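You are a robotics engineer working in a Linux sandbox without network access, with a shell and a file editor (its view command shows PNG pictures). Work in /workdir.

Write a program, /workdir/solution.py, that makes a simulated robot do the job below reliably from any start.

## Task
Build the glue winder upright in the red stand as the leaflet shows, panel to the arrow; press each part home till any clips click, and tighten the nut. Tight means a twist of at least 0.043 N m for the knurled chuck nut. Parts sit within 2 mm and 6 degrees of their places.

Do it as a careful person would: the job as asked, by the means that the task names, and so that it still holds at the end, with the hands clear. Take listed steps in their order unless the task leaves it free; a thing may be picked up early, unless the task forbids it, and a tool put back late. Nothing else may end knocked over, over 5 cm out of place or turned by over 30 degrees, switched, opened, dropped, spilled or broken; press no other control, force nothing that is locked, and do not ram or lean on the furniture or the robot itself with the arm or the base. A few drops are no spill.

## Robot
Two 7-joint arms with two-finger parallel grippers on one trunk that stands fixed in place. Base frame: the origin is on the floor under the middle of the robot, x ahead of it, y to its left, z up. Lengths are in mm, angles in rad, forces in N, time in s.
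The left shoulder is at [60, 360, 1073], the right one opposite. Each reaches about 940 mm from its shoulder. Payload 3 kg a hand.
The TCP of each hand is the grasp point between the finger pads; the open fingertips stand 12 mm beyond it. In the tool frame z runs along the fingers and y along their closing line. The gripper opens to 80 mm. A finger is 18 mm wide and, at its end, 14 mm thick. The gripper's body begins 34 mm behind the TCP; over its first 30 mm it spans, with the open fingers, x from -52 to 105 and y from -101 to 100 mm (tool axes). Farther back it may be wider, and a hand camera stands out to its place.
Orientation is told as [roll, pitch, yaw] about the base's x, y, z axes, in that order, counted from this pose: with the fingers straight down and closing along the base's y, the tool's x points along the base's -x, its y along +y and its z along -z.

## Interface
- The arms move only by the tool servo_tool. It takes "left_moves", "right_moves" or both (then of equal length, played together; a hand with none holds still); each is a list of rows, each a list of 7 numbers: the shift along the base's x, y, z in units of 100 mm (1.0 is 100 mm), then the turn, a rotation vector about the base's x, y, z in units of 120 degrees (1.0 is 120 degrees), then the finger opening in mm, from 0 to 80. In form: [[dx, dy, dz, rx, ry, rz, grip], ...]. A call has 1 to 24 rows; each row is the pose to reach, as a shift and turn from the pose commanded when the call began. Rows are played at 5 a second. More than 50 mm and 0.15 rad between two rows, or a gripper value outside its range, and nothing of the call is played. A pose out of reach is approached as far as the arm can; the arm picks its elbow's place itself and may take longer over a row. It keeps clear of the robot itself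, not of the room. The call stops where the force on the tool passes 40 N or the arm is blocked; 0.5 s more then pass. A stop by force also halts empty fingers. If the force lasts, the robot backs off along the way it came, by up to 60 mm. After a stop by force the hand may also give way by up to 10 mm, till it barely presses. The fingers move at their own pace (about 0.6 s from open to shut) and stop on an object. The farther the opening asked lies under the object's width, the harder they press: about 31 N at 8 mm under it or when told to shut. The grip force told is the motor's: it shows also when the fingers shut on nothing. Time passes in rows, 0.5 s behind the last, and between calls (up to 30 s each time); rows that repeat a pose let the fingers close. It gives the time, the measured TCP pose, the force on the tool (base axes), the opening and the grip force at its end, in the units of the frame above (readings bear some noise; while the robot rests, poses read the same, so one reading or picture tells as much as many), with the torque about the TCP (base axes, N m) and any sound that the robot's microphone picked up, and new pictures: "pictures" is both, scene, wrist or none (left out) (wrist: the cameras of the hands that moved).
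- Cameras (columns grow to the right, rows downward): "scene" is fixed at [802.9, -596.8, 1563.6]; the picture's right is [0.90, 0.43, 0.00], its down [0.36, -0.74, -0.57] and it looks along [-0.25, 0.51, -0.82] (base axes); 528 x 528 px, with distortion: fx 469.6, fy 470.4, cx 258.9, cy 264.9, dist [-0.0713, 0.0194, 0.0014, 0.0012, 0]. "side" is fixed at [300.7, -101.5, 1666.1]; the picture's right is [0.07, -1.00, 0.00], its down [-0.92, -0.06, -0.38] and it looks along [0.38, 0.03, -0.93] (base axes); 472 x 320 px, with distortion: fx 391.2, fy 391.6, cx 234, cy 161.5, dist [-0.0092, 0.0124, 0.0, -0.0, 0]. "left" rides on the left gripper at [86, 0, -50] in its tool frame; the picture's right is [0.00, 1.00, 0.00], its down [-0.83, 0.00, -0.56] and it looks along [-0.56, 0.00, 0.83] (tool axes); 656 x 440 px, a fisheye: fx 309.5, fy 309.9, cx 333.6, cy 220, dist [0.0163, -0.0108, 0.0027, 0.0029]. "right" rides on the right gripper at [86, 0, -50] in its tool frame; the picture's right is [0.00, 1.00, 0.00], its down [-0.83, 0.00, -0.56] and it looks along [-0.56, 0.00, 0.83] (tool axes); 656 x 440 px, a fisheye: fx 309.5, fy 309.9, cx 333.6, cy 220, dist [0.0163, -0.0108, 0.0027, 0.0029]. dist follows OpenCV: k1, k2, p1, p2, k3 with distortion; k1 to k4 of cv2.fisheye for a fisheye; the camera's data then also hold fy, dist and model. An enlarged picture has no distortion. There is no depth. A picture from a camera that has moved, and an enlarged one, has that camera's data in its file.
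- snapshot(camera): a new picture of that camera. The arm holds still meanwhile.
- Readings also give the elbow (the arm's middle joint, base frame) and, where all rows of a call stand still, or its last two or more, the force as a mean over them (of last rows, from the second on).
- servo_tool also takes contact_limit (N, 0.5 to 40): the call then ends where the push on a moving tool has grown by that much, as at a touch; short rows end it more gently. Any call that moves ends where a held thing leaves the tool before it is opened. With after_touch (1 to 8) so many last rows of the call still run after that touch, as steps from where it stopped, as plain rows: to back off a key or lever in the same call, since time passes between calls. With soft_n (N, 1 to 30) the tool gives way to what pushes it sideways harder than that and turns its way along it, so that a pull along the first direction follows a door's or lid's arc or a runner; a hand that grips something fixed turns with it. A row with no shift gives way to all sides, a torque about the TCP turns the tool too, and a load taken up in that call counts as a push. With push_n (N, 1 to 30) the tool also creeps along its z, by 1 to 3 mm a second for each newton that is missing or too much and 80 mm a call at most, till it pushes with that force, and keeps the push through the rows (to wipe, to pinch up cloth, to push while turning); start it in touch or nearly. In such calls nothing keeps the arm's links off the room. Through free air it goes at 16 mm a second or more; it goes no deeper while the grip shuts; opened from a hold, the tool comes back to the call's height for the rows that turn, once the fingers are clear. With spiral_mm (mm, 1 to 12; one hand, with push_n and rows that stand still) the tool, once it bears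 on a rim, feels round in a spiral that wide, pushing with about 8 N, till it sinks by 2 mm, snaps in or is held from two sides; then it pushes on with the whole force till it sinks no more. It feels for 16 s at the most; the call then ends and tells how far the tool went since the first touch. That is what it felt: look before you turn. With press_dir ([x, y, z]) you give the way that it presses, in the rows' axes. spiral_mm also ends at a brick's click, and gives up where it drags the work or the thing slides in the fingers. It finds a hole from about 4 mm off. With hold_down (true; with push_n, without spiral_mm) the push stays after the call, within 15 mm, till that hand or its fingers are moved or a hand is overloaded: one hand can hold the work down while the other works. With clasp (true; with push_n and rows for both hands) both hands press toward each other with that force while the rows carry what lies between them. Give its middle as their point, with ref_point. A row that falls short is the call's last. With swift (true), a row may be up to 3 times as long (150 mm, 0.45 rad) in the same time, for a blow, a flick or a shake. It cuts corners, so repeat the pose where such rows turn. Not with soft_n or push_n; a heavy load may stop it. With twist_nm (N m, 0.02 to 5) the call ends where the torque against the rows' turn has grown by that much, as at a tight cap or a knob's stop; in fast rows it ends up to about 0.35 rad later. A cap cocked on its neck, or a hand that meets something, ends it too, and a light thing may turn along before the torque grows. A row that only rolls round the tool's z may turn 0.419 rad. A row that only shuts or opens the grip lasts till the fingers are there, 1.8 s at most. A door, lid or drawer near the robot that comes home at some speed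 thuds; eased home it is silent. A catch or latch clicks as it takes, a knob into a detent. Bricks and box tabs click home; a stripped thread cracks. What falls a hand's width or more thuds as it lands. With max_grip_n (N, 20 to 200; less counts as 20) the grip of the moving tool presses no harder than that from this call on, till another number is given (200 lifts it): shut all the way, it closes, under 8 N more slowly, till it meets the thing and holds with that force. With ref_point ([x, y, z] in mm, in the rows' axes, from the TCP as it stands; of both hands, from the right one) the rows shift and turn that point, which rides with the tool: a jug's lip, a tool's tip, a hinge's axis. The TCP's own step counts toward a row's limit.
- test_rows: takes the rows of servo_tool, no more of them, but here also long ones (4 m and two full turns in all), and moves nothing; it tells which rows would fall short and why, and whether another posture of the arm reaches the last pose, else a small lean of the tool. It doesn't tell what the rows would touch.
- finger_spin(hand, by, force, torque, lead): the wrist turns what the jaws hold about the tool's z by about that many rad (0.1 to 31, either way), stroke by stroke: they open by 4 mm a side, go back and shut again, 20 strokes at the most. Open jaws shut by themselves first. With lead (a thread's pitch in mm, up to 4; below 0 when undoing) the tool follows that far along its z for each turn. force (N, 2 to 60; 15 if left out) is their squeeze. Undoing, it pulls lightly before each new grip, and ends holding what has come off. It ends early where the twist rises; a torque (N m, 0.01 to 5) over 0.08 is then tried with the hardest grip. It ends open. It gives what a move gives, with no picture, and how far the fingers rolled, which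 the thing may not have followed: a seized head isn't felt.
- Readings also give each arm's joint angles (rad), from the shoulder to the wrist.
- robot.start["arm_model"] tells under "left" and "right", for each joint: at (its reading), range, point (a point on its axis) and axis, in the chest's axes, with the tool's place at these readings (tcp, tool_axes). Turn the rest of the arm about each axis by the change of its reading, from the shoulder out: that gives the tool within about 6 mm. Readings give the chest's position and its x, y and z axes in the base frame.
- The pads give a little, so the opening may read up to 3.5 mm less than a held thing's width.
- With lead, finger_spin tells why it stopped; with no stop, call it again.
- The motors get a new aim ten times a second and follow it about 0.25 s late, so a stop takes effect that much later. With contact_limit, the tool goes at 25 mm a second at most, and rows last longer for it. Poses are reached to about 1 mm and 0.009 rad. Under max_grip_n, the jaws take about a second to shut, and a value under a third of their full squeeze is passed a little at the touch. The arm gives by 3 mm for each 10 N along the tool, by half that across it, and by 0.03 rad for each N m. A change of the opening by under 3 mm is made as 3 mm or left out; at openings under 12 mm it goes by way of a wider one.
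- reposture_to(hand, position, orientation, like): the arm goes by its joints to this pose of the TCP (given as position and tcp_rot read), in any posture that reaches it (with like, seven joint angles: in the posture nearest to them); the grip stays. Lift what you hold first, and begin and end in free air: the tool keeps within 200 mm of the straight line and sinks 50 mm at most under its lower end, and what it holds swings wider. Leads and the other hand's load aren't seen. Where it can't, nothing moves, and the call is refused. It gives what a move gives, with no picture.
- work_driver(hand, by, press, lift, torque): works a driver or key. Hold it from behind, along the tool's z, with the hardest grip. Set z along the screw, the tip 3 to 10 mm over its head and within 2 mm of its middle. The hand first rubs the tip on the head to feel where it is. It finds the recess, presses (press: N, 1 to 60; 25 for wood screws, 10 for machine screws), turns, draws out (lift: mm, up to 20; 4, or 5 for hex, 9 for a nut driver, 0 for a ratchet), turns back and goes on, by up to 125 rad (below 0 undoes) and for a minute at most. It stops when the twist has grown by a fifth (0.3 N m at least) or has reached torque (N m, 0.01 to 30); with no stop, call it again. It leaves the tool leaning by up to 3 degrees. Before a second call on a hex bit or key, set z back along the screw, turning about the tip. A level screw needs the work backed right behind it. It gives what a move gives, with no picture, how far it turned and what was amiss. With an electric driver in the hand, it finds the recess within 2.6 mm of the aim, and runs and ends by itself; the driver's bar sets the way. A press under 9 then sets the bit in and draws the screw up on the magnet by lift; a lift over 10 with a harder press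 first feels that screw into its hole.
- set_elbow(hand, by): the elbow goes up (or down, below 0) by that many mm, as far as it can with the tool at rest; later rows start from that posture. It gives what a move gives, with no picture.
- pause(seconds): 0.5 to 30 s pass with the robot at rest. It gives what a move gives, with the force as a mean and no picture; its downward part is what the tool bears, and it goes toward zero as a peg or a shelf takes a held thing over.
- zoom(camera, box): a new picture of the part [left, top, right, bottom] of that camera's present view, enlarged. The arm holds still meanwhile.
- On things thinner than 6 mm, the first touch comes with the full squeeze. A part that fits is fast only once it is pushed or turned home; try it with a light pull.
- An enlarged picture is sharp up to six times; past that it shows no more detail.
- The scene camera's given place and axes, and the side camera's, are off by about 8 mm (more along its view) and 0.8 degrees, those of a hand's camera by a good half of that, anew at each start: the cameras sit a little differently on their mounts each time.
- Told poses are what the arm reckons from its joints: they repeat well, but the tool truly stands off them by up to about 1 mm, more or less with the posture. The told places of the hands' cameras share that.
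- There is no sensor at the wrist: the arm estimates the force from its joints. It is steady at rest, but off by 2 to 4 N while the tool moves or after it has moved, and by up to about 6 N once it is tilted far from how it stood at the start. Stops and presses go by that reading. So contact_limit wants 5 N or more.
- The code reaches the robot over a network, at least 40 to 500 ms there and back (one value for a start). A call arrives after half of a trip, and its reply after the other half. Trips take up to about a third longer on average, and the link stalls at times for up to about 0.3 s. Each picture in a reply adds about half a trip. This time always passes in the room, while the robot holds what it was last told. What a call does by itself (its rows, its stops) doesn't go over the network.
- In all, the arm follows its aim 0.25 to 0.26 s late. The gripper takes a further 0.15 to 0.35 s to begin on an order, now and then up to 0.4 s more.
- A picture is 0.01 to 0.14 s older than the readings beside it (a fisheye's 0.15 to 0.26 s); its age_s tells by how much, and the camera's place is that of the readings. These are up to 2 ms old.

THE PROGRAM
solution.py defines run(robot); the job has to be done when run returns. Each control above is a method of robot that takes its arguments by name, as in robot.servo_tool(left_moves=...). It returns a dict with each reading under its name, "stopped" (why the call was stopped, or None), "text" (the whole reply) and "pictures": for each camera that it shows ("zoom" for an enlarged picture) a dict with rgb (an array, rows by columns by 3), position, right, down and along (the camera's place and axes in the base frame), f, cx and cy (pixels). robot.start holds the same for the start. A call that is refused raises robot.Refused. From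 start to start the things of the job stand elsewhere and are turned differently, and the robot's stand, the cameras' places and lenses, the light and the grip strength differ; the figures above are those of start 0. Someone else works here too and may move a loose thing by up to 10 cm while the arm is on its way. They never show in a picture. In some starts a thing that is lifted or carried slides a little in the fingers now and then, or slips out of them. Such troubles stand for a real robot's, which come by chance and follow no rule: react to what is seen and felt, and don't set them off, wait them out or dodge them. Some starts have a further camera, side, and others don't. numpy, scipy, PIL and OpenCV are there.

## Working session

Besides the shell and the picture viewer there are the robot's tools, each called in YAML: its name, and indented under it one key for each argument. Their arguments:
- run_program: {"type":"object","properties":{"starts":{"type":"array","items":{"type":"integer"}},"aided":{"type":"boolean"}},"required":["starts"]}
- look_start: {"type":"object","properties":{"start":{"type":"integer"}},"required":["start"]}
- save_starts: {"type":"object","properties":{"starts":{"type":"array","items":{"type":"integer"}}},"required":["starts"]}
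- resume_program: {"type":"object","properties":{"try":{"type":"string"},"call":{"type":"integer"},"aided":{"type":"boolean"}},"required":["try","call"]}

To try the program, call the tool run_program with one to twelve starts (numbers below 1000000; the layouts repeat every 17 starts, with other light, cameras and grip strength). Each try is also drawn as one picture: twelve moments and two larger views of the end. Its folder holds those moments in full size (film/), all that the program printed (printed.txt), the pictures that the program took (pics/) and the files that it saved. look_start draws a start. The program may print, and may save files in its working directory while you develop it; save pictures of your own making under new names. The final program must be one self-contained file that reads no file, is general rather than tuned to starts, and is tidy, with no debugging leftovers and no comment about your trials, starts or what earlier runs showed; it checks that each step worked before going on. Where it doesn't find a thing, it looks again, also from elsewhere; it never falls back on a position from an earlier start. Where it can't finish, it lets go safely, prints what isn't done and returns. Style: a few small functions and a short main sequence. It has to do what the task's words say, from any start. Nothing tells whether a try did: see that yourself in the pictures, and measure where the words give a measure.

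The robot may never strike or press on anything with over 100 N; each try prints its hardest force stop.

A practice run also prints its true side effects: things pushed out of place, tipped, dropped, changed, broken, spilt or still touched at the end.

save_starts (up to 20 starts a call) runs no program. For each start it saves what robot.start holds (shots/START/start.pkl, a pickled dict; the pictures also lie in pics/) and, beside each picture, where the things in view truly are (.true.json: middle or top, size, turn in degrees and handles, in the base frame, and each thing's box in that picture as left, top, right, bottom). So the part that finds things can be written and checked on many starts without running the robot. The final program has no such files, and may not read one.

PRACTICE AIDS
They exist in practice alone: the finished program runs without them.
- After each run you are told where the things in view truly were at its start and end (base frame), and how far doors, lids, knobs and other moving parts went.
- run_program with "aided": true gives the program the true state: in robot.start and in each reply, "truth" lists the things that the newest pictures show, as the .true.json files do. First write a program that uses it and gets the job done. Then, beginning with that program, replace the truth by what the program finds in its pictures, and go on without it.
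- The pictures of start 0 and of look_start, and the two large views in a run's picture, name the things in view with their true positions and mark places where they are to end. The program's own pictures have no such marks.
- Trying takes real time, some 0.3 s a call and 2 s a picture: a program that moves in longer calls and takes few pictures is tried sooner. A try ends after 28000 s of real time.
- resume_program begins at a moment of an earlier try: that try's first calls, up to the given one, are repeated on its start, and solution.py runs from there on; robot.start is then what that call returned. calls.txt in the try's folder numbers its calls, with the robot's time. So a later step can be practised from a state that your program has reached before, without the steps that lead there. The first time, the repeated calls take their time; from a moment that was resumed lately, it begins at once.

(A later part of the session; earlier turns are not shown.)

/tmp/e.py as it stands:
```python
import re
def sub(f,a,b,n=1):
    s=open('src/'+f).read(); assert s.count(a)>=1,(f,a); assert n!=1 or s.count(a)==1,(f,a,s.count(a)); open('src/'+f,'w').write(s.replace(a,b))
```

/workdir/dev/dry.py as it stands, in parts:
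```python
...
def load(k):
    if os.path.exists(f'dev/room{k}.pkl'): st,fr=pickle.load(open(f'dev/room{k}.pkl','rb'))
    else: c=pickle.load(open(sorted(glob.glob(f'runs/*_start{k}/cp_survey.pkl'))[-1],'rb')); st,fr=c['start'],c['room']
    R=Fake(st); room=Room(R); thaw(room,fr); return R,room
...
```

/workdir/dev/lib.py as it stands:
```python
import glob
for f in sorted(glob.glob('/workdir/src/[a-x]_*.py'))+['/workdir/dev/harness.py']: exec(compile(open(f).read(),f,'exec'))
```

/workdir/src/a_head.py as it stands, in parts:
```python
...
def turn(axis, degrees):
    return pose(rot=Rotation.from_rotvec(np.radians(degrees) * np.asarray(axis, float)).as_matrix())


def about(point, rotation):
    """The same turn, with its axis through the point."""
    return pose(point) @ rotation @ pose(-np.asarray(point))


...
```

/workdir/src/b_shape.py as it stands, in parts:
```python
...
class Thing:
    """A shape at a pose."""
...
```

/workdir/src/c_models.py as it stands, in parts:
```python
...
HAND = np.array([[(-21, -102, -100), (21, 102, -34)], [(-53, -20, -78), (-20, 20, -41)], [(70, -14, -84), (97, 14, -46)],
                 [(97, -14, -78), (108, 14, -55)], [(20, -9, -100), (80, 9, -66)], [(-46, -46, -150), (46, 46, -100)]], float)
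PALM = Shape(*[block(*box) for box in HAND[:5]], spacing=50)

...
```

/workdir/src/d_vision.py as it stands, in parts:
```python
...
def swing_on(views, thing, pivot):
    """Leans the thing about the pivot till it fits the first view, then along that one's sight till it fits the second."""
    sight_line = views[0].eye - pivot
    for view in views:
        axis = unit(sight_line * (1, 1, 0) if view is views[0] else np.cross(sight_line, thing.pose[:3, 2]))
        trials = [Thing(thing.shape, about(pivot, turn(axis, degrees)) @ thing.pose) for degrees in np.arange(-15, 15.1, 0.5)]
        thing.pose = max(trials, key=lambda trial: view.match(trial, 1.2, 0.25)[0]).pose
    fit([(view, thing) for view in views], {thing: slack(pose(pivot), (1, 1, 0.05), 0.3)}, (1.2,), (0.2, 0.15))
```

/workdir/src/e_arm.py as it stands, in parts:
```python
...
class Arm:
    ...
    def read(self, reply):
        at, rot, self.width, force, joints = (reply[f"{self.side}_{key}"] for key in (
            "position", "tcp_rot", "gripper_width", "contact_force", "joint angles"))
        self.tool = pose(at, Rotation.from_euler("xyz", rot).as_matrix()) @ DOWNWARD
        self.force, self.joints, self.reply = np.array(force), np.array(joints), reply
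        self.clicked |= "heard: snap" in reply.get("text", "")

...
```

View /tmp/a.jpg

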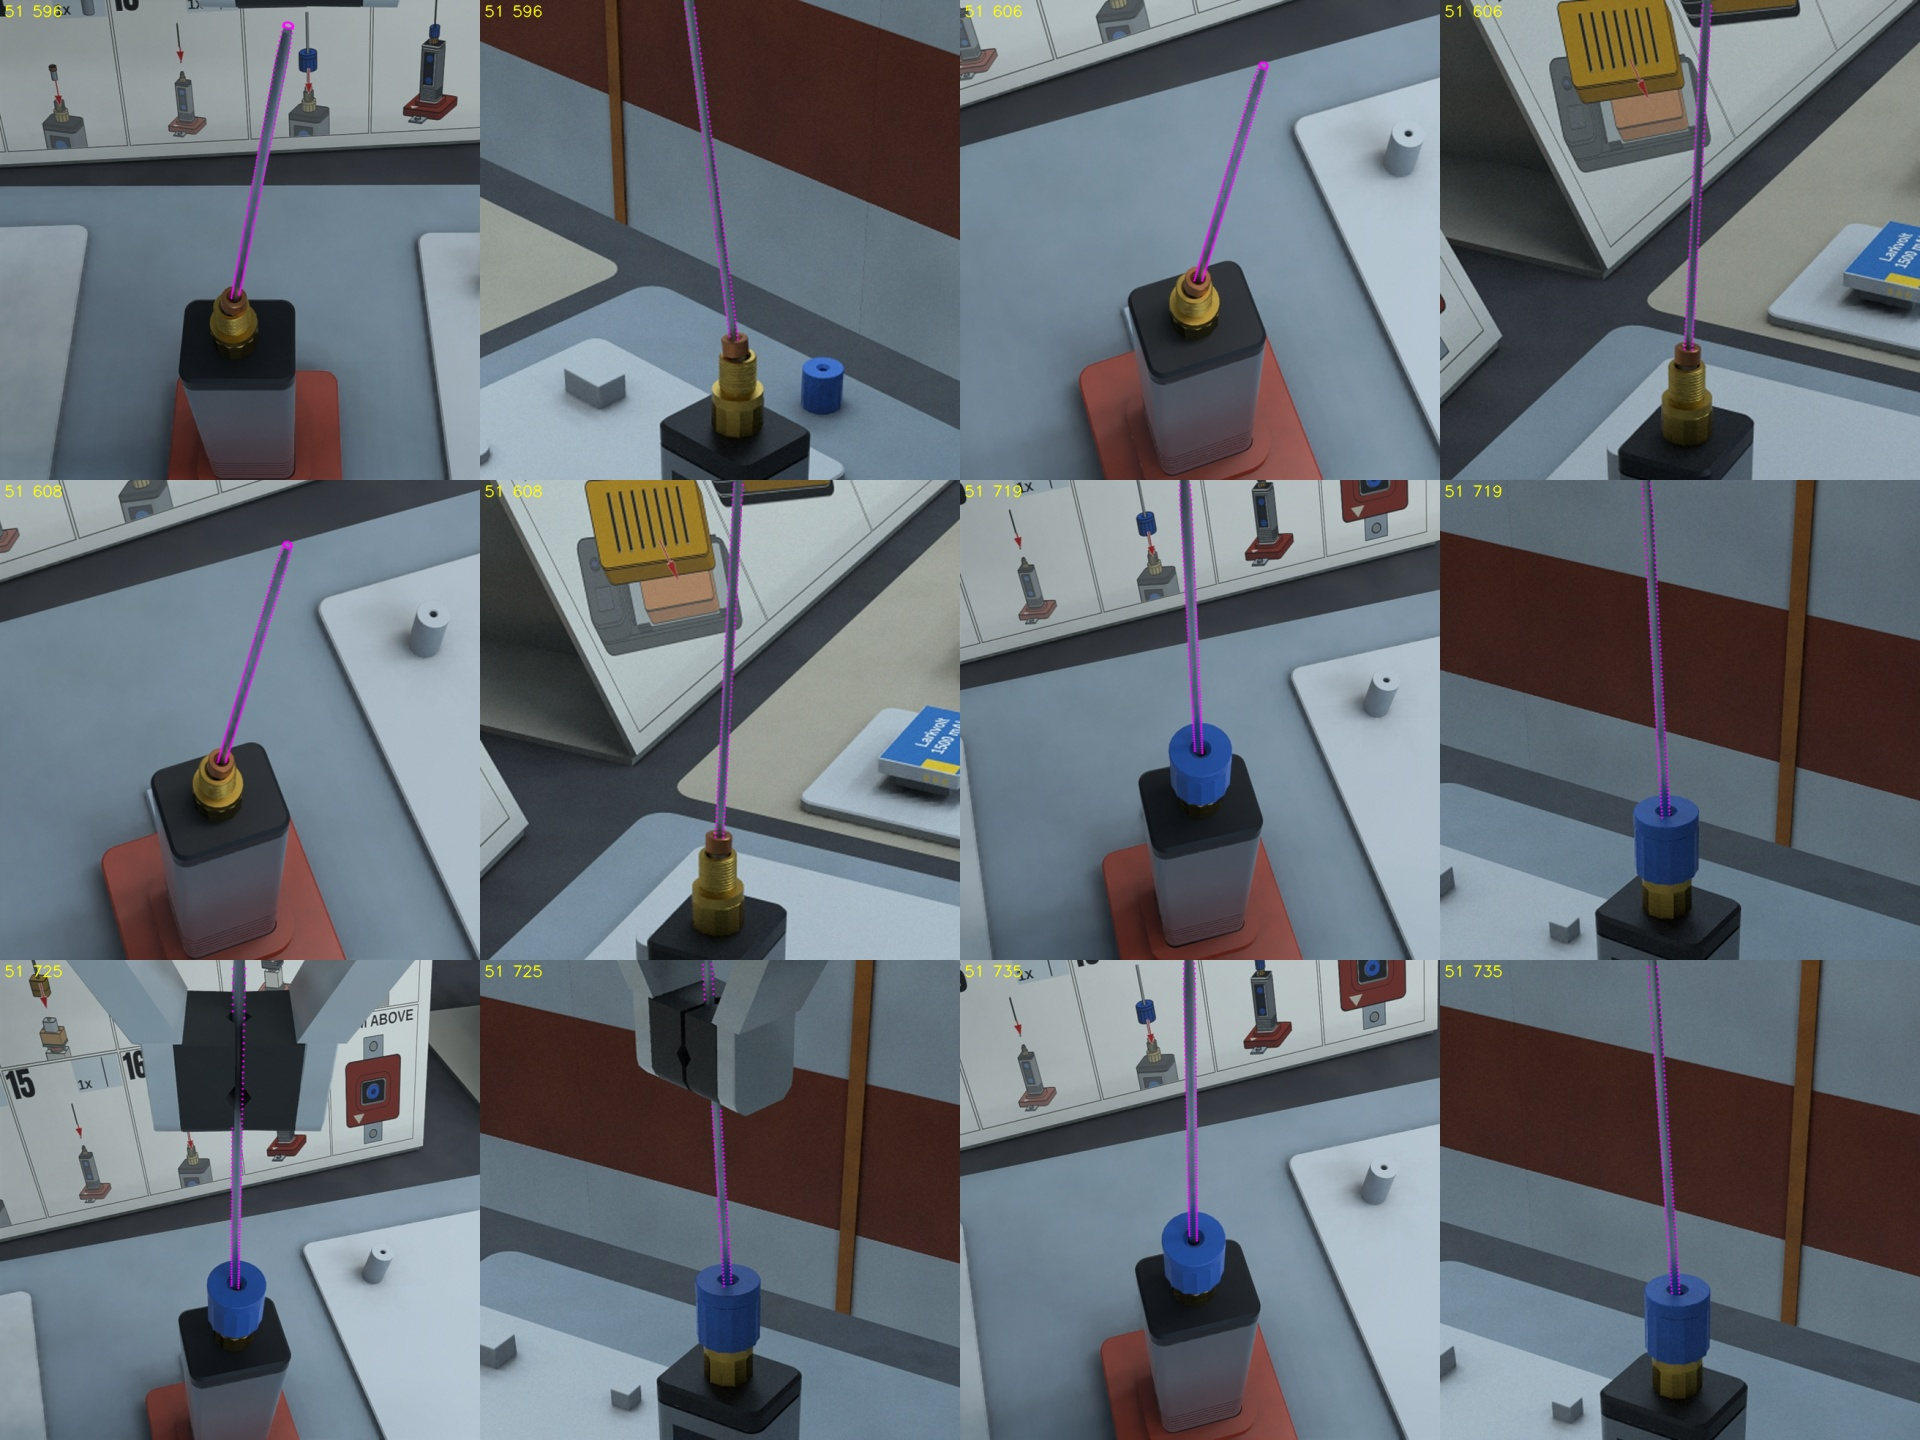

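```bash
cd /workdir; awk '/checkpoint tighten/{f=1} f' runs/038_start40/log.txt | cut -c1-200; python3 - <<'E'
import pickle,cv2,numpy as np
ims,l=pickle.load(open('/tmp/rod.pkl','rb'))
S=[cv2.resize(i,(480,480)) for i,x in zip(ims,l) if x in('40 686','40 693','40 699','40 706')]
cv2.imwrite('/tmp/a.jpg',np.vstack([np.hstack(S[:4]),np.hstack(S[4:])])[...,::-1])
E
for k in 47 50 51; do awk '/checkpoint tighten/{f=1} f' runs/039_start$k/log.txt | grep home_in; echo; done
```

```text
checkpoint tighten call 671 t None cpu 142 MB 487
   # 674 servo_tool right hand out of reach, approached as far as the arm can: row 11 (row 11: the arm would meet the other arm; short by 15.0 mm and 0.017 rad)
   # 675 servo_tool right hand out of reach, approached as far as the arm can: row 1 (row 1: the arm would meet the other arm; short by 14.0 mm and 0.017 rad)
   # 676 servo_tool right hand out of reach, approached as far as the arm can: row 1 (row 1: the arm would meet the other arm; short by 14.0 mm and 0.017 rad)
 sight 679 moved [ 2.11 -0.45  0.06  3.06  0.87 -1.  ] build [0.27 0.3  0.01] in stand [  1.42   0.73 128.63   2.58   1.81  43.97] last [ -0.51   0.02 129.39   0.39   0.11  44.3 ] 0.39
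  rod stands [666.3   78.62 868.2    3.06   0.87  -1.  ]
    home_in [ 0.55 -0.61  2.67] [0.9 1.2 0.2] None
    home_in [ 0.35 -0.81  0.27] [0.2 0.3 1.1] None
    home_in [ 0.35 -0.01  0.27] [-0.2  0.   0.9] None
  width 1.1 of 1.9 37.7
 sight 686 moved [-2.28  1.38 -0.39  0.96  1.69 -0.37] build [ 0.01 -0.14 -0.4 ] in stand [ -1.39   0.63 128.75   2.98   3.7   43.47] last [ -0.61   0.34 129.3    0.13   0.13  44.31] 0.45
    home_in [ 0.35 -0.48  2.89] [0.3 1.8 0.4] None
    home_in [ 0.65 -0.58 -0.01] [ 1.4  1.9 -0.1] None
    home_in [ 0.15 -0.28 -0.11] [1.6 0.3 0.7] None
 sight 693 moved [-0.24 -0.37 -0.03  1.91 -1.9  -0.94] build [ 0.09 -0.55 -0.06] in stand [ -0.77  -0.33 128.67   2.57  -1.07  42.66] last [ -0.55   0.22 129.17   0.16   0.    44.31] 0.49
  rod stands [664.1   78.73 867.8    1.99  -1.73  -2.31]
    home_in [ 0.52 -0.66  3.03] [ 0.8 -0.1  1.1] None
    home_in [-0.18 -0.16  0.03] [0.4 1.  0.7] None
  width 1.1 of 1.9 37.9
 sight 699 moved [-0.22  0.18 -0.25  0.12  0.23 -0.22] build [-0.05 -0.17 -0.25] in stand [ -0.79  -0.44 128.56   2.51  -0.91  42.35] last [ -0.51  -0.04 129.13   0.16  -0.05  44.3 ] 0.44
    home_in [ 0.14 -0.79  3.32] [ 1.3  0.8 -1.2] None
    home_in [ 0.34  0.11 -0.28] [ 0.1 -0.2 -0.1] None
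    home_in [ 0.24 -0.09 -0.18] [ 1.1 -0.3 -0.5] None
 sight 706 moved [ 1.04 -0.88 -2.53  0.41 -0.1  -0.31] build [ 1.18 -0.52 -2.52] in stand [ -0.08  -0.65 128.38   0.28  -0.04  42.07] last [ -0.44  -0.23 129.16   0.07  -0.03  44.29] 0.47
  rod stands [665.5   77.33 864.73   0.3    0.06  -2.91]
TRUTH coll [ -0.2  -1.2 138.6]/0 rod [ -0.4  -1.3 179.6]/0 nut [ -1.   -0.5 140.6]/0
checkpoint stand_rod call 706 t None cpu 154 MB 487
TRUTH coll [ -0.2  -1.2 138.6]/0 rod [ -0.4  -1.3 179.6]/0 nut [ -1.   -0.5 140.6]/0
checkpoint withdraw call 712 t 1557.2 cpu 154 MB 487
    home_in [-0.04  0.22  2.37] [-1.3  0.9  0.3] None
    home_in [-0.04  0.12  0.47] [0.  0.6 1.4] None
    home_in [ 0.06 -0.08 -0.33] [1.  0.2 1.3] None
    home_in [0.36 0.75 2.72] [-2.4  0.2  1.7] None
    home_in [ 0.46 -0.25 -0.08] [-0.7 -0.3  2.4] None
    home_in [ 0.26 -0.35 -0.08] [-0.7  1.4  1.6] None
    home_in [-0.54  0.45  0.22] [-1.2  2.2  0.1] None
    home_in [0.16 0.05 0.12] [-2.   1.6  0.8] None

    home_in [-0.67 -0.25  1.76] [1.2 0.8 0.5] None
    home_in [-0.67 -0.45  0.06] [ 0.2  1.2 -0.5] None
    home_in [-0.99 -0.08  1.59] [1.  0.9 0. ] None
    home_in [-0.09 -0.48 -0.11] [-0.2 -0.9 -0.4] None
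    home_in [-0.09 -0.38 -0.11] [ 0.4 -1.  -0.5] None
    home_in [-0.19 -0.08  0.19] [ 1.9  0.7 -1.1] None

    home_in [ 0.97 -0.54  2.73] [ 0.6 -0.7 -0.6] None
    home_in [0.27 0.16 0.23] [-0.9 -0.3  0. ] None
    home_in [ 0.44 -0.66  2.63] [-0.2 -0.8 -0.6] None
    home_in [ 0.84 -0.16  0.33] [ 1.1  0.2 -0.1] None
    home_in [-0.16  0.64  0.33] [ 1.3 -1.  -0.4] None
    home_in [ 0.34 -0.36  0.43] [ 1.4  0.  -0.6] None
    home_in [-0.36 -0.46 -0.07] [ 1.8 -0.6  1.9] None
    home_in [-0.16 -0.26 -0.27] [-0.1 -1.   1.7] None
```

View /tmp/a.jpg

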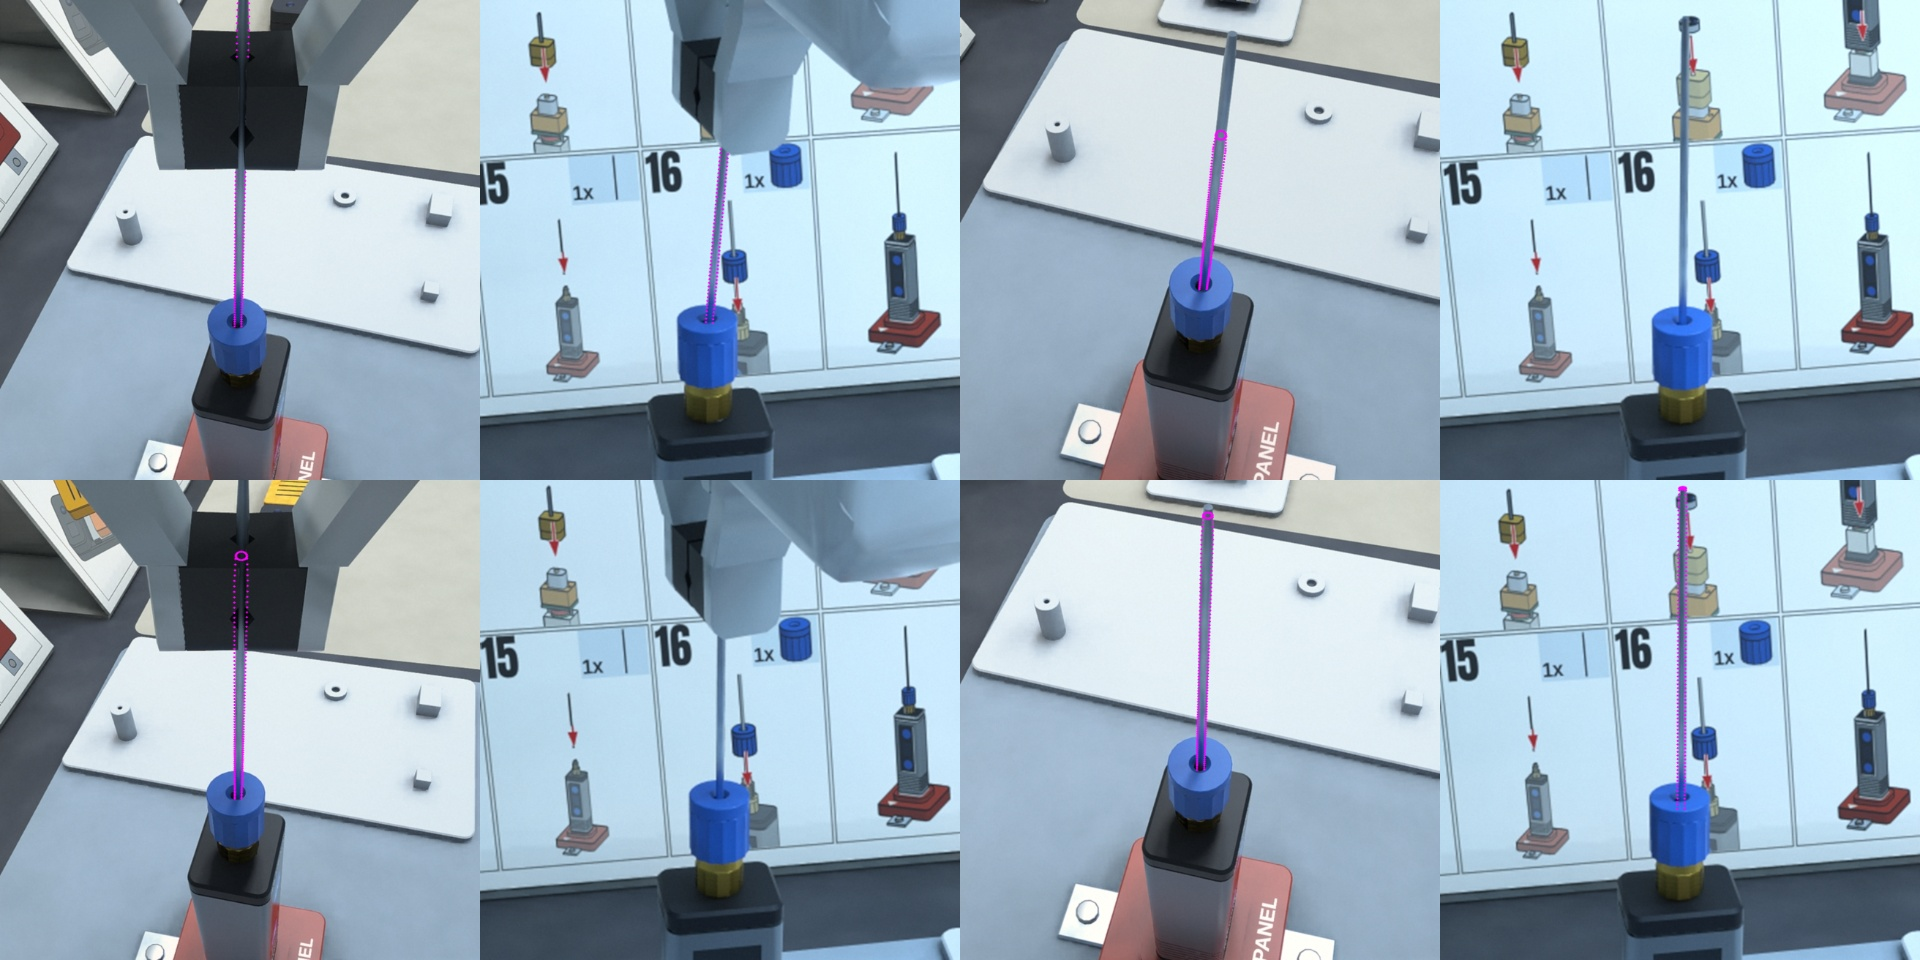

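```bash
cd /workdir; sed -e "s/^        ims+=/        if n in (693,):\n            for v in V:\n                pts=apply(old,np.arange(20,90,10)[:,None]*Z); print(v.eye,v.pixels(pts)[[0,-1]],[(next((k for k in ALLSH if ALLSH[k] is s.shape),'hand'),int(s.hides(v.eye,pts).sum())) for s in v.screens if s.hides(v.eye,pts).any()], v.match(Thing(th.shape,old),1.2,.25),len(v.edges(th)[0]),th.pose[:3,3])\n        ims+=/" dev/rodtest.py > /tmp/rt.py; timeout 200 python3 /tmp/rt.py 038_start40
```

```text
038_start40 ['rod [ -1.1   3.5 176.2]/5', 'rod [  1.3  -2.9 176.3]/4 nut ', 'rod [  3.6  -1.7 176.4]/5 nut ', 'rod [ -0.4  -1.3 179.6]/0 nut ', 'rod [ -0.4  -1.3 179.6]/0 nut ']
   566 0.60 lean [2.47 4.85] 5.5 at9 [ 0.17  0.48 19.09] old [2.15 4.89] 1.9s
   679 0.57 lean [ 2.02 -3.86] 4.4 at9 [ 0.02  0.12 19.05] old [ 0.84 -3.07] 2.0s
   686 0.45 lean [ 2.37 -4.16] 4.8 at9 [-0.18  0.49 19.07] old [ 2.36 -4.15] 1.8s
   693 0.29 lean [-12.66   6.31] 14.3 at9 [ 0.71 -0.43 19.01] old [-1.76 -1.95] 1.7s
[ 589.08  125.99 1032.22] [[320.28 277.8 ]
 [292.12 521.12]] [('rod', 6), ('rod', 6)] (np.float64(0.4652169758451465), array([0., 9.])) 185 [666.52  76.93 868.02]
[ 304.17 -173.69 1111.59] [[322.32 229.51]
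 [318.93 544.24]] [('hand', 7)] (0.0, array([0., 0.])) 0 [666.52  76.93 868.02]
   699 0.25 lean [-13.23   5.95] 14.7 at9 [ 0.67 -0.52 19.04] old [-1.61 -1.95] 1.6s
   706 0.51 lean [ 0.03 -0.29] 0.3 at9 [ 0.35 -0.58 19.11] old [ 0.05 -0.3 ] 1.9s
```

```bash
cd /workdir; sed -e "s/^        ims+=/        if n in (686,693,):\n            v=V[1]; pts=apply(old,np.arange(20,90,10)[:,None]*Z)\n            for i,s in enumerate(v.screens[:6]):\n                h=s.shape.first_hits(apply(inverse(s.pose),v.eye),apply(inverse(s.pose),pts)-apply(inverse(s.pose),v.eye)); print(i,s.pose[:3,3],s.hides(v.eye,pts).sum(),h[0][:3],h[1][:3],apply(inverse(s.pose),v.eye))\n        ims+=/" dev/rodtest.py > /tmp/rt.py; timeout 200 python3 /tmp/rt.py 038_start40
```

```text
038_start40 ['rod [ -1.1   3.5 176.2]/5', 'rod [  1.3  -2.9 176.3]/4 nut ', 'rod [  3.6  -1.7 176.4]/5 nut ', 'rod [ -0.4  -1.3 179.6]/0 nut ', 'rod [ -0.4  -1.3 179.6]/0 nut ']
   566 0.60 lean [2.47 4.85] 5.5 at9 [ 0.17  0.48 19.09] old [2.15 4.89] 2.0s
   679 0.57 lean [ 2.02 -3.86] 4.4 at9 [ 0.02  0.12 19.05] old [ 0.84 -3.07] 2.2s
   686 0.45 lean [ 2.37 -4.16] 4.8 at9 [-0.18  0.49 19.07] old [ 2.36 -4.15] 2.0s
0 [668.08  74.87 946.92] 0 [1.e+09 1.e+09 1.e+09] [0 0 0] [ 188.52 -393.15 -172.38]
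1 [667.52  73.93 946.88] 2 [1.e+09 1.e+09 1.e+09] [0 0 0] [-188.52  392.05 -172.38]
2 [667.8  74.4 946.9] 0 [1.e+09 1.e+09 1.e+09] [0 0 0] [ 188.52 -392.6  -172.38]
3 [ 368.43  -80.27 1073.8 ] 0 [1.e+09 1.e+09 1.e+09] [0 0 0] [ 96.23 -39.73 -55.87]
4 [ 414.57 -145.73 1073.8 ] 0 [1.e+09 1.e+09 1.e+09] [0 0 0] [-96.23 -40.37 -55.87]
5 [ 391.5 -113.  1073.8] 0 [1.e+09 1.e+09 1.e+09] [7 7 7] [ 96.23   0.32 -55.87]
   693 0.29 lean [-12.66   6.31] 14.3 at9 [ 0.71 -0.43 19.01] old [-1.76 -1.95] 1.8s
0 [668.38  84.53 985.6 ] 0 [1.e+09 1.e+09 1.e+09] [0 0 0] [ 175.23 -408.91 -131.48]
1 [661.02  72.27 985.6 ] 0 [1.e+09 1.e+09 1.e+09] [0 0 0] [-175.23  394.61 -131.48]
2 [664.7  78.4 985.6] 0 [1.e+09 1.e+09 1.e+09] [0 0 0] [ 175.23 -401.76 -131.48]
3 [ 368.43  -80.27 1073.8 ] 0 [1.e+09 1.e+09 1.e+09] [0 0 0] [ 97.18 -39.34 -57.39]
4 [ 414.57 -145.73 1073.8 ] 0 [1.e+09 1.e+09 1.e+09] [0 0 0] [-97.18 -40.76 -57.39]
5 [ 391.5 -113.  1073.8] 7 [0. 0. 0.] [43 43 43] [ 97.18   0.71 -57.39]
   699 0.25 lean [-13.23   5.95] 14.7 at9 [ 0.67 -0.52 19.04] old [-1.61 -1.95] 1.7s
   706 0.51 lean [ 0.03 -0.29] 0.3 at9 [ 0.35 -0.58 19.11] old [ 0.05 -0.3 ] 2.1s
```

```bash
cd /workdir; python3 - <<'E'
exec(open('/tmp/e.py').read())
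sub('c_models.py','for box in HAND[:5]], spacing=50)','for box in HAND[:2]], spacing=50)')
sub('d_vision.py','''        trials = [Thing(thing.shape, about(pivot, turn(axis, degrees)) @ thing.pose) for degrees in np.arange(-15, 15.1, 0.5)]''','''        trials = [Thing(thing.shape, about(pivot, turn(axis, degrees)) @ thing.pose)
                  for degrees in sorted(np.arange(-15, 15.1, 0.5), key=abs)]''')
E
awk '/checkpoint nose/{f=1} /checkpoint chuck/{f=0} f' runs/039_start50/log.txt | cut -c1-220; awk '/checkpoint nose/{f=1} /checkpoint chuck/{f=0} f' runs/039_start51/log.txt | cut -c1-220 | head -14;  awk '/checkpoint control/{f=1} /checkpoint motor mount/{f=0} f' runs/039_start51/log.txt | grep -v "^  File\|^    [a-gi-z~]\|^     " | cut -c1-220 | head -16
```

```text
checkpoint nose piece call 458 t None cpu 95 MB 508
chuck body right 270/-90 stopover [ 582.45 -481.41  750.86   80.93  -46.72  -46.72] []
 measure chuck body True moved [-0.75 -0.2   1.42] 179.9 [ 434.1  -580.3   745.26  -50.35   71.65  -91.  ] low -0.29 vs truth [-0.35 -0.38 -0.55] yaw -135.0 tilt 76.0
chuck body right 90/-90 stopover [ 582.45 -481.4   750.85  -52.38  -90.73   90.73] []
    home_in [-0.43  0.44  2.08] [ 1.4 -0.4 -1.8] None
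    home_in [ 0.17 -0.06  0.08] [ 1.3 -0.1 -1.3] None
  width 11.4 of 12.7 28.8
    home_in [-0.22  0.13  2.78] [ 1.3  0.  -1.9] None
    home_in [-0.02  0.53 -0.52] [-0.8  0.1 -0.6] None
    home_in [-0.22 -0.57  0.58] [-0.3  0.1 -1.1] None
    home_in [ 0.18  0.63 -0.62] [ 0.4  0.2 -0.2] None
    home_in [-0.12 -0.67  0.38] [ 0.9  1.  -2.8] None
    home_in [ 0.18  0.73 -0.32] [-0.4  2.8 -1.6] None
chuck body right 90/-50 last []
 measure chuck body True moved [-0.67 -1.26 -2.78] 1.0 [ 581.87 -481.83  747.74  -51.76  -91.38   91.38] low -3.11 vs truth [-1.15 -0.64 -3.26] yaw 136.0 tilt 94.0
chuck body right 90/-50 last []
    home_in [0.11 0.08 2.4 ] [ 0.9  1.  -0.4] None
   # 483 servo_tool stopped in row 3 (right hand): the force on the tool changed by as much as was asked; the commanded pose now lies on the row's line, as far along as the tool got
    home_in [ 0.21 -0.02  2.1 ] [ 1.1  0.1 -0.9] TOUCH
  width 11.4 of 12.7 29.5
 sight 491 moved [-0.07 -2.67 -0.19 -3.62  0.73  0.28] build [-0.33  0.63  0.52] in stand [  2.49  -1.57 140.44  -3.53  -1.1   60.77] last [ -0.35  -0.01 106.84  -0.09  -0.09  -0.35] 0.49
 sight 494 moved [-0.05  0.12  0.04  0.11  0.43 -0.01] build [0.11 0.31 0.15] in stand [  0.51  -0.1  128.64  -0.44   0.16  60.85] last [ -0.36   0.06 106.8   -0.04   0.02  -0.34] 0.48
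  peck gearbox [-0.79 -0.7  39.99  0.29  0.2  60.41] h -3.41 [ 2.5  1.5 -1.3]
   press from 4.39
   press gone [ 0.   0.1 -1.8] lag [-0.24  0.66  0.23] [-2.   0.5  0.1] 11.4 0.3
   press gone [ 0.4 -0.4 -3.4] lag [0.16 0.23 1.13] [-0.8  1.5  3.3] 11.4 0.4
   press gone [ 0.  -0.4 -4. ] lag [ 0.66 -0.29  3.03] [-1.6  0.5 11. ] 11.4 0.6
   press gone [-0.8 -0.3 -4.1] lag [ 0.6  -0.56  5.43] [-1.3  0.2 16.3] 11.4 0.7
   press gone [-0.4 -0.3 -4.3] lag [ 1.14 -0.81  7.73] [-1.  -1.1 21.7] 11.4 1.0
   # 501 servo_tool stopped in row 2 (right hand): the force on the tool passed its limit at 40 N (the readings are from after the stop); the commanded pose is now the measured one
 sight 505 moved [ 0.32 -0.71  0.25 -0.38 -0.06  0.82] build [-0.17 -0.14 -0.16] in stand [ -0.16  -0.01 119.68   0.74   0.22  61.49] last [ -0.37   0.07 106.87  -0.13  -0.07  -0.35] 0.48
SEATED chuck body [-0.06  0.37  1.63  0.82  0.2  61.01] 0.48 
    home_in [-0.72 -0.05  1.05] [ 0.3 -0.4 -0.2] None
    home_in [ 0.38  0.15 -0.05] [-0.6  1.5 -0.3] None
   press gone [-0.1 -0.1 -1.5] lag [-0.22  0.02 -0.01] [ 1.4 -0.8  1.9] 0.0 0.4
   press gone [ 0.  -0.5 -2.2] lag [-0.19 -0.45  1.79] [ 1.8 -0.8  7. ] 0.0 0.4
   press gone [ 0.4 -0.1 -2.4] lag [ 0.44 -0.28  4.09] [ 0.7 -1.6 12.4] 0.0 0.5
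   # 513 servo_tool heard: snap
   press gone [ 0.  -0.5 -3.4] lag [ 0.71 -0.52  5.59] [-0.4 -1.1 16.3] 0.0 0.5
 sight 518 moved [ 0.55 -1.18 -0.46 -0.75  0.04  1.17] build [ 0.07 -1.23 -0.23] in stand [ -0.1   -0.15 118.59   0.05  -0.15  62.66] last [ -0.37   0.06 106.88  -0.    -0.01  -0.27] 0.45
SEATED chuck body [ 0.    0.23  0.54  0.12 -0.17 62.19] 0.45 CLICKED
TRUTH hous [-1.1  0.  68.1]/0 nose [ -1.1  -0.1 114.1]/0 chuc [ -1.1  -0.1 129.1]/0
checkpoint nose piece call 458 t None cpu 99 MB 492
chuck body right 270/-90 stopover [ 550.41 -200.59  746.46   52.38   90.73   90.73] []
 measure chuck body True moved [0.19 1.9  1.54] 179.3 [ 777.33 -364.13  747.49  -82.52   70.29  -57.2 ] low -0.82 vs truth [ 0.37  2.33 -0.41] yaw 10.0 tilt 102.0
chuck body right 90/-90 stopover [ 550.42 -200.59  746.45  -80.93   46.72  -46.72] []
    home_in [-0.52  0.31  2.14] [ 0.7 -1.2 -1.3] None
    home_in [-0.02  0.21  0.54] [0.5 0.  1.6] None
    home_in [-0.02  0.31  0.44] [-0.3  0.   1.1] None
    home_in [-0.22  0.21  0.54] [-0.3  0.2  3.5] None
   # 468 servo_tool stopped in row 3 (right hand): the force on the tool changed by as much as was asked; the commanded pose now lies on the row's line, as far along as the tool got
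    home_in [-0.12  0.21  0.54] [-0.2 -1.4  0.6] TOUCH
  width 12.0 of 12.7 30.4
    home_in [0.31 0.45 1.41] [ 0.3 -0.2  0.4] None
    home_in [ 0.41 -0.65  0.41] [0.1 0.6 1.1] None
    home_in [ 0.51 -0.15  0.41] [ 0.5 -1.2  0.8] None
checkpoint control board call 229 t None cpu 60 MB 492
motor mount right 180/60 last []
  refold right [ 1.48 -1.17 -1.04  2.43 -0.83  1.41 -0.52] [ 1.65 -0.61 -0.8   2.41 -1.38  1.02 -1.8 ]
 measure motor mount True moved [-0.15  1.99  1.42] 179.2 [667.13 114.61 758.09 167.34   8.7  -18.95] low 0.14 vs truth [-0.34  1.17  0.45] yaw 6.0 tilt 15.0
motor mount left 90/150L-16S0 stopover [473.19  20.79 757.98  80.18 -80.18 -61.52] []
 measure motor mount True moved [ 0.25 -1.64 -1.22] 2.2 [667.15 112.9  756.94 168.2   10.21 -16.24] low -0.65 vs truth [-0.08 -0.47 -0.77] yaw 6.0 tilt 15.0
motor mount left 270/-135L8S0 stopover [460.02  20.99 757.98  80.18  80.18  61.52] []
   # 245 servo_tool stopped in row 8 (left hand): the force on the tool changed by as much as was asked; the commanded pose now lies on the row's line, as far along as the tool got
    home_in [ 0.84 -0.04  8.25] [-2.  -0.2 -2.8] TOUCH
TROUBLE Traceback (most recent call last):
<run_path>.Trouble: something is in the way of the left hand

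motor mount left 90/150L0S-15 stopover [473.19  20.79 757.98  80.18 -80.18 -61.52] []
 measure motor mount True moved [-2.39  0.19  0.52] 179.0 [662.24 110.22 744.09 -10.7   12.69  18.13] low -0.25 vs truth [-0.47 -0.28 -0.25] yaw 18.0 tilt 16.0
motor mount left 0/-30 last []
 measure motor mount True moved [ 0.08  0.03 -0.28] 1.1 [662.27 110.29 743.81 -10.25  13.16  19.04] low -0.55 vs truth [-0.39 -0.25 -0.53] yaw 18.0 tilt 16.0
```

```bash
cd /workdir; ls runs/039_start51/d2[3-5]*_m.jpg runs/039_start50/d4[6-8]*_m.jpg; python3 - <<'E'
import cv2,glob,numpy as np
fs=sorted(glob.glob('runs/039_start51/d2[3-5]*_m.jpg'))[:3]+sorted(glob.glob('runs/039_start50/d4[6-8]*_m.jpg'))[-1:]
ims=[cv2.resize(cv2.imread(f),None,fx=.7,fy=.7,interpolation=cv2.INTER_AREA) for f in fs]
cv2.imwrite('/tmp/a.jpg',np.vstack([np.hstack(ims[:2]),np.hstack(ims[2:])]))
E
```

```text
runs/039_start50/d463_m.jpg
runs/039_start50/d480_m.jpg
runs/039_start51/d236_m.jpg
runs/039_start51/d242_m.jpg
runs/039_start51/d254_m.jpg
runs/039_start51/d258_m.jpg
```

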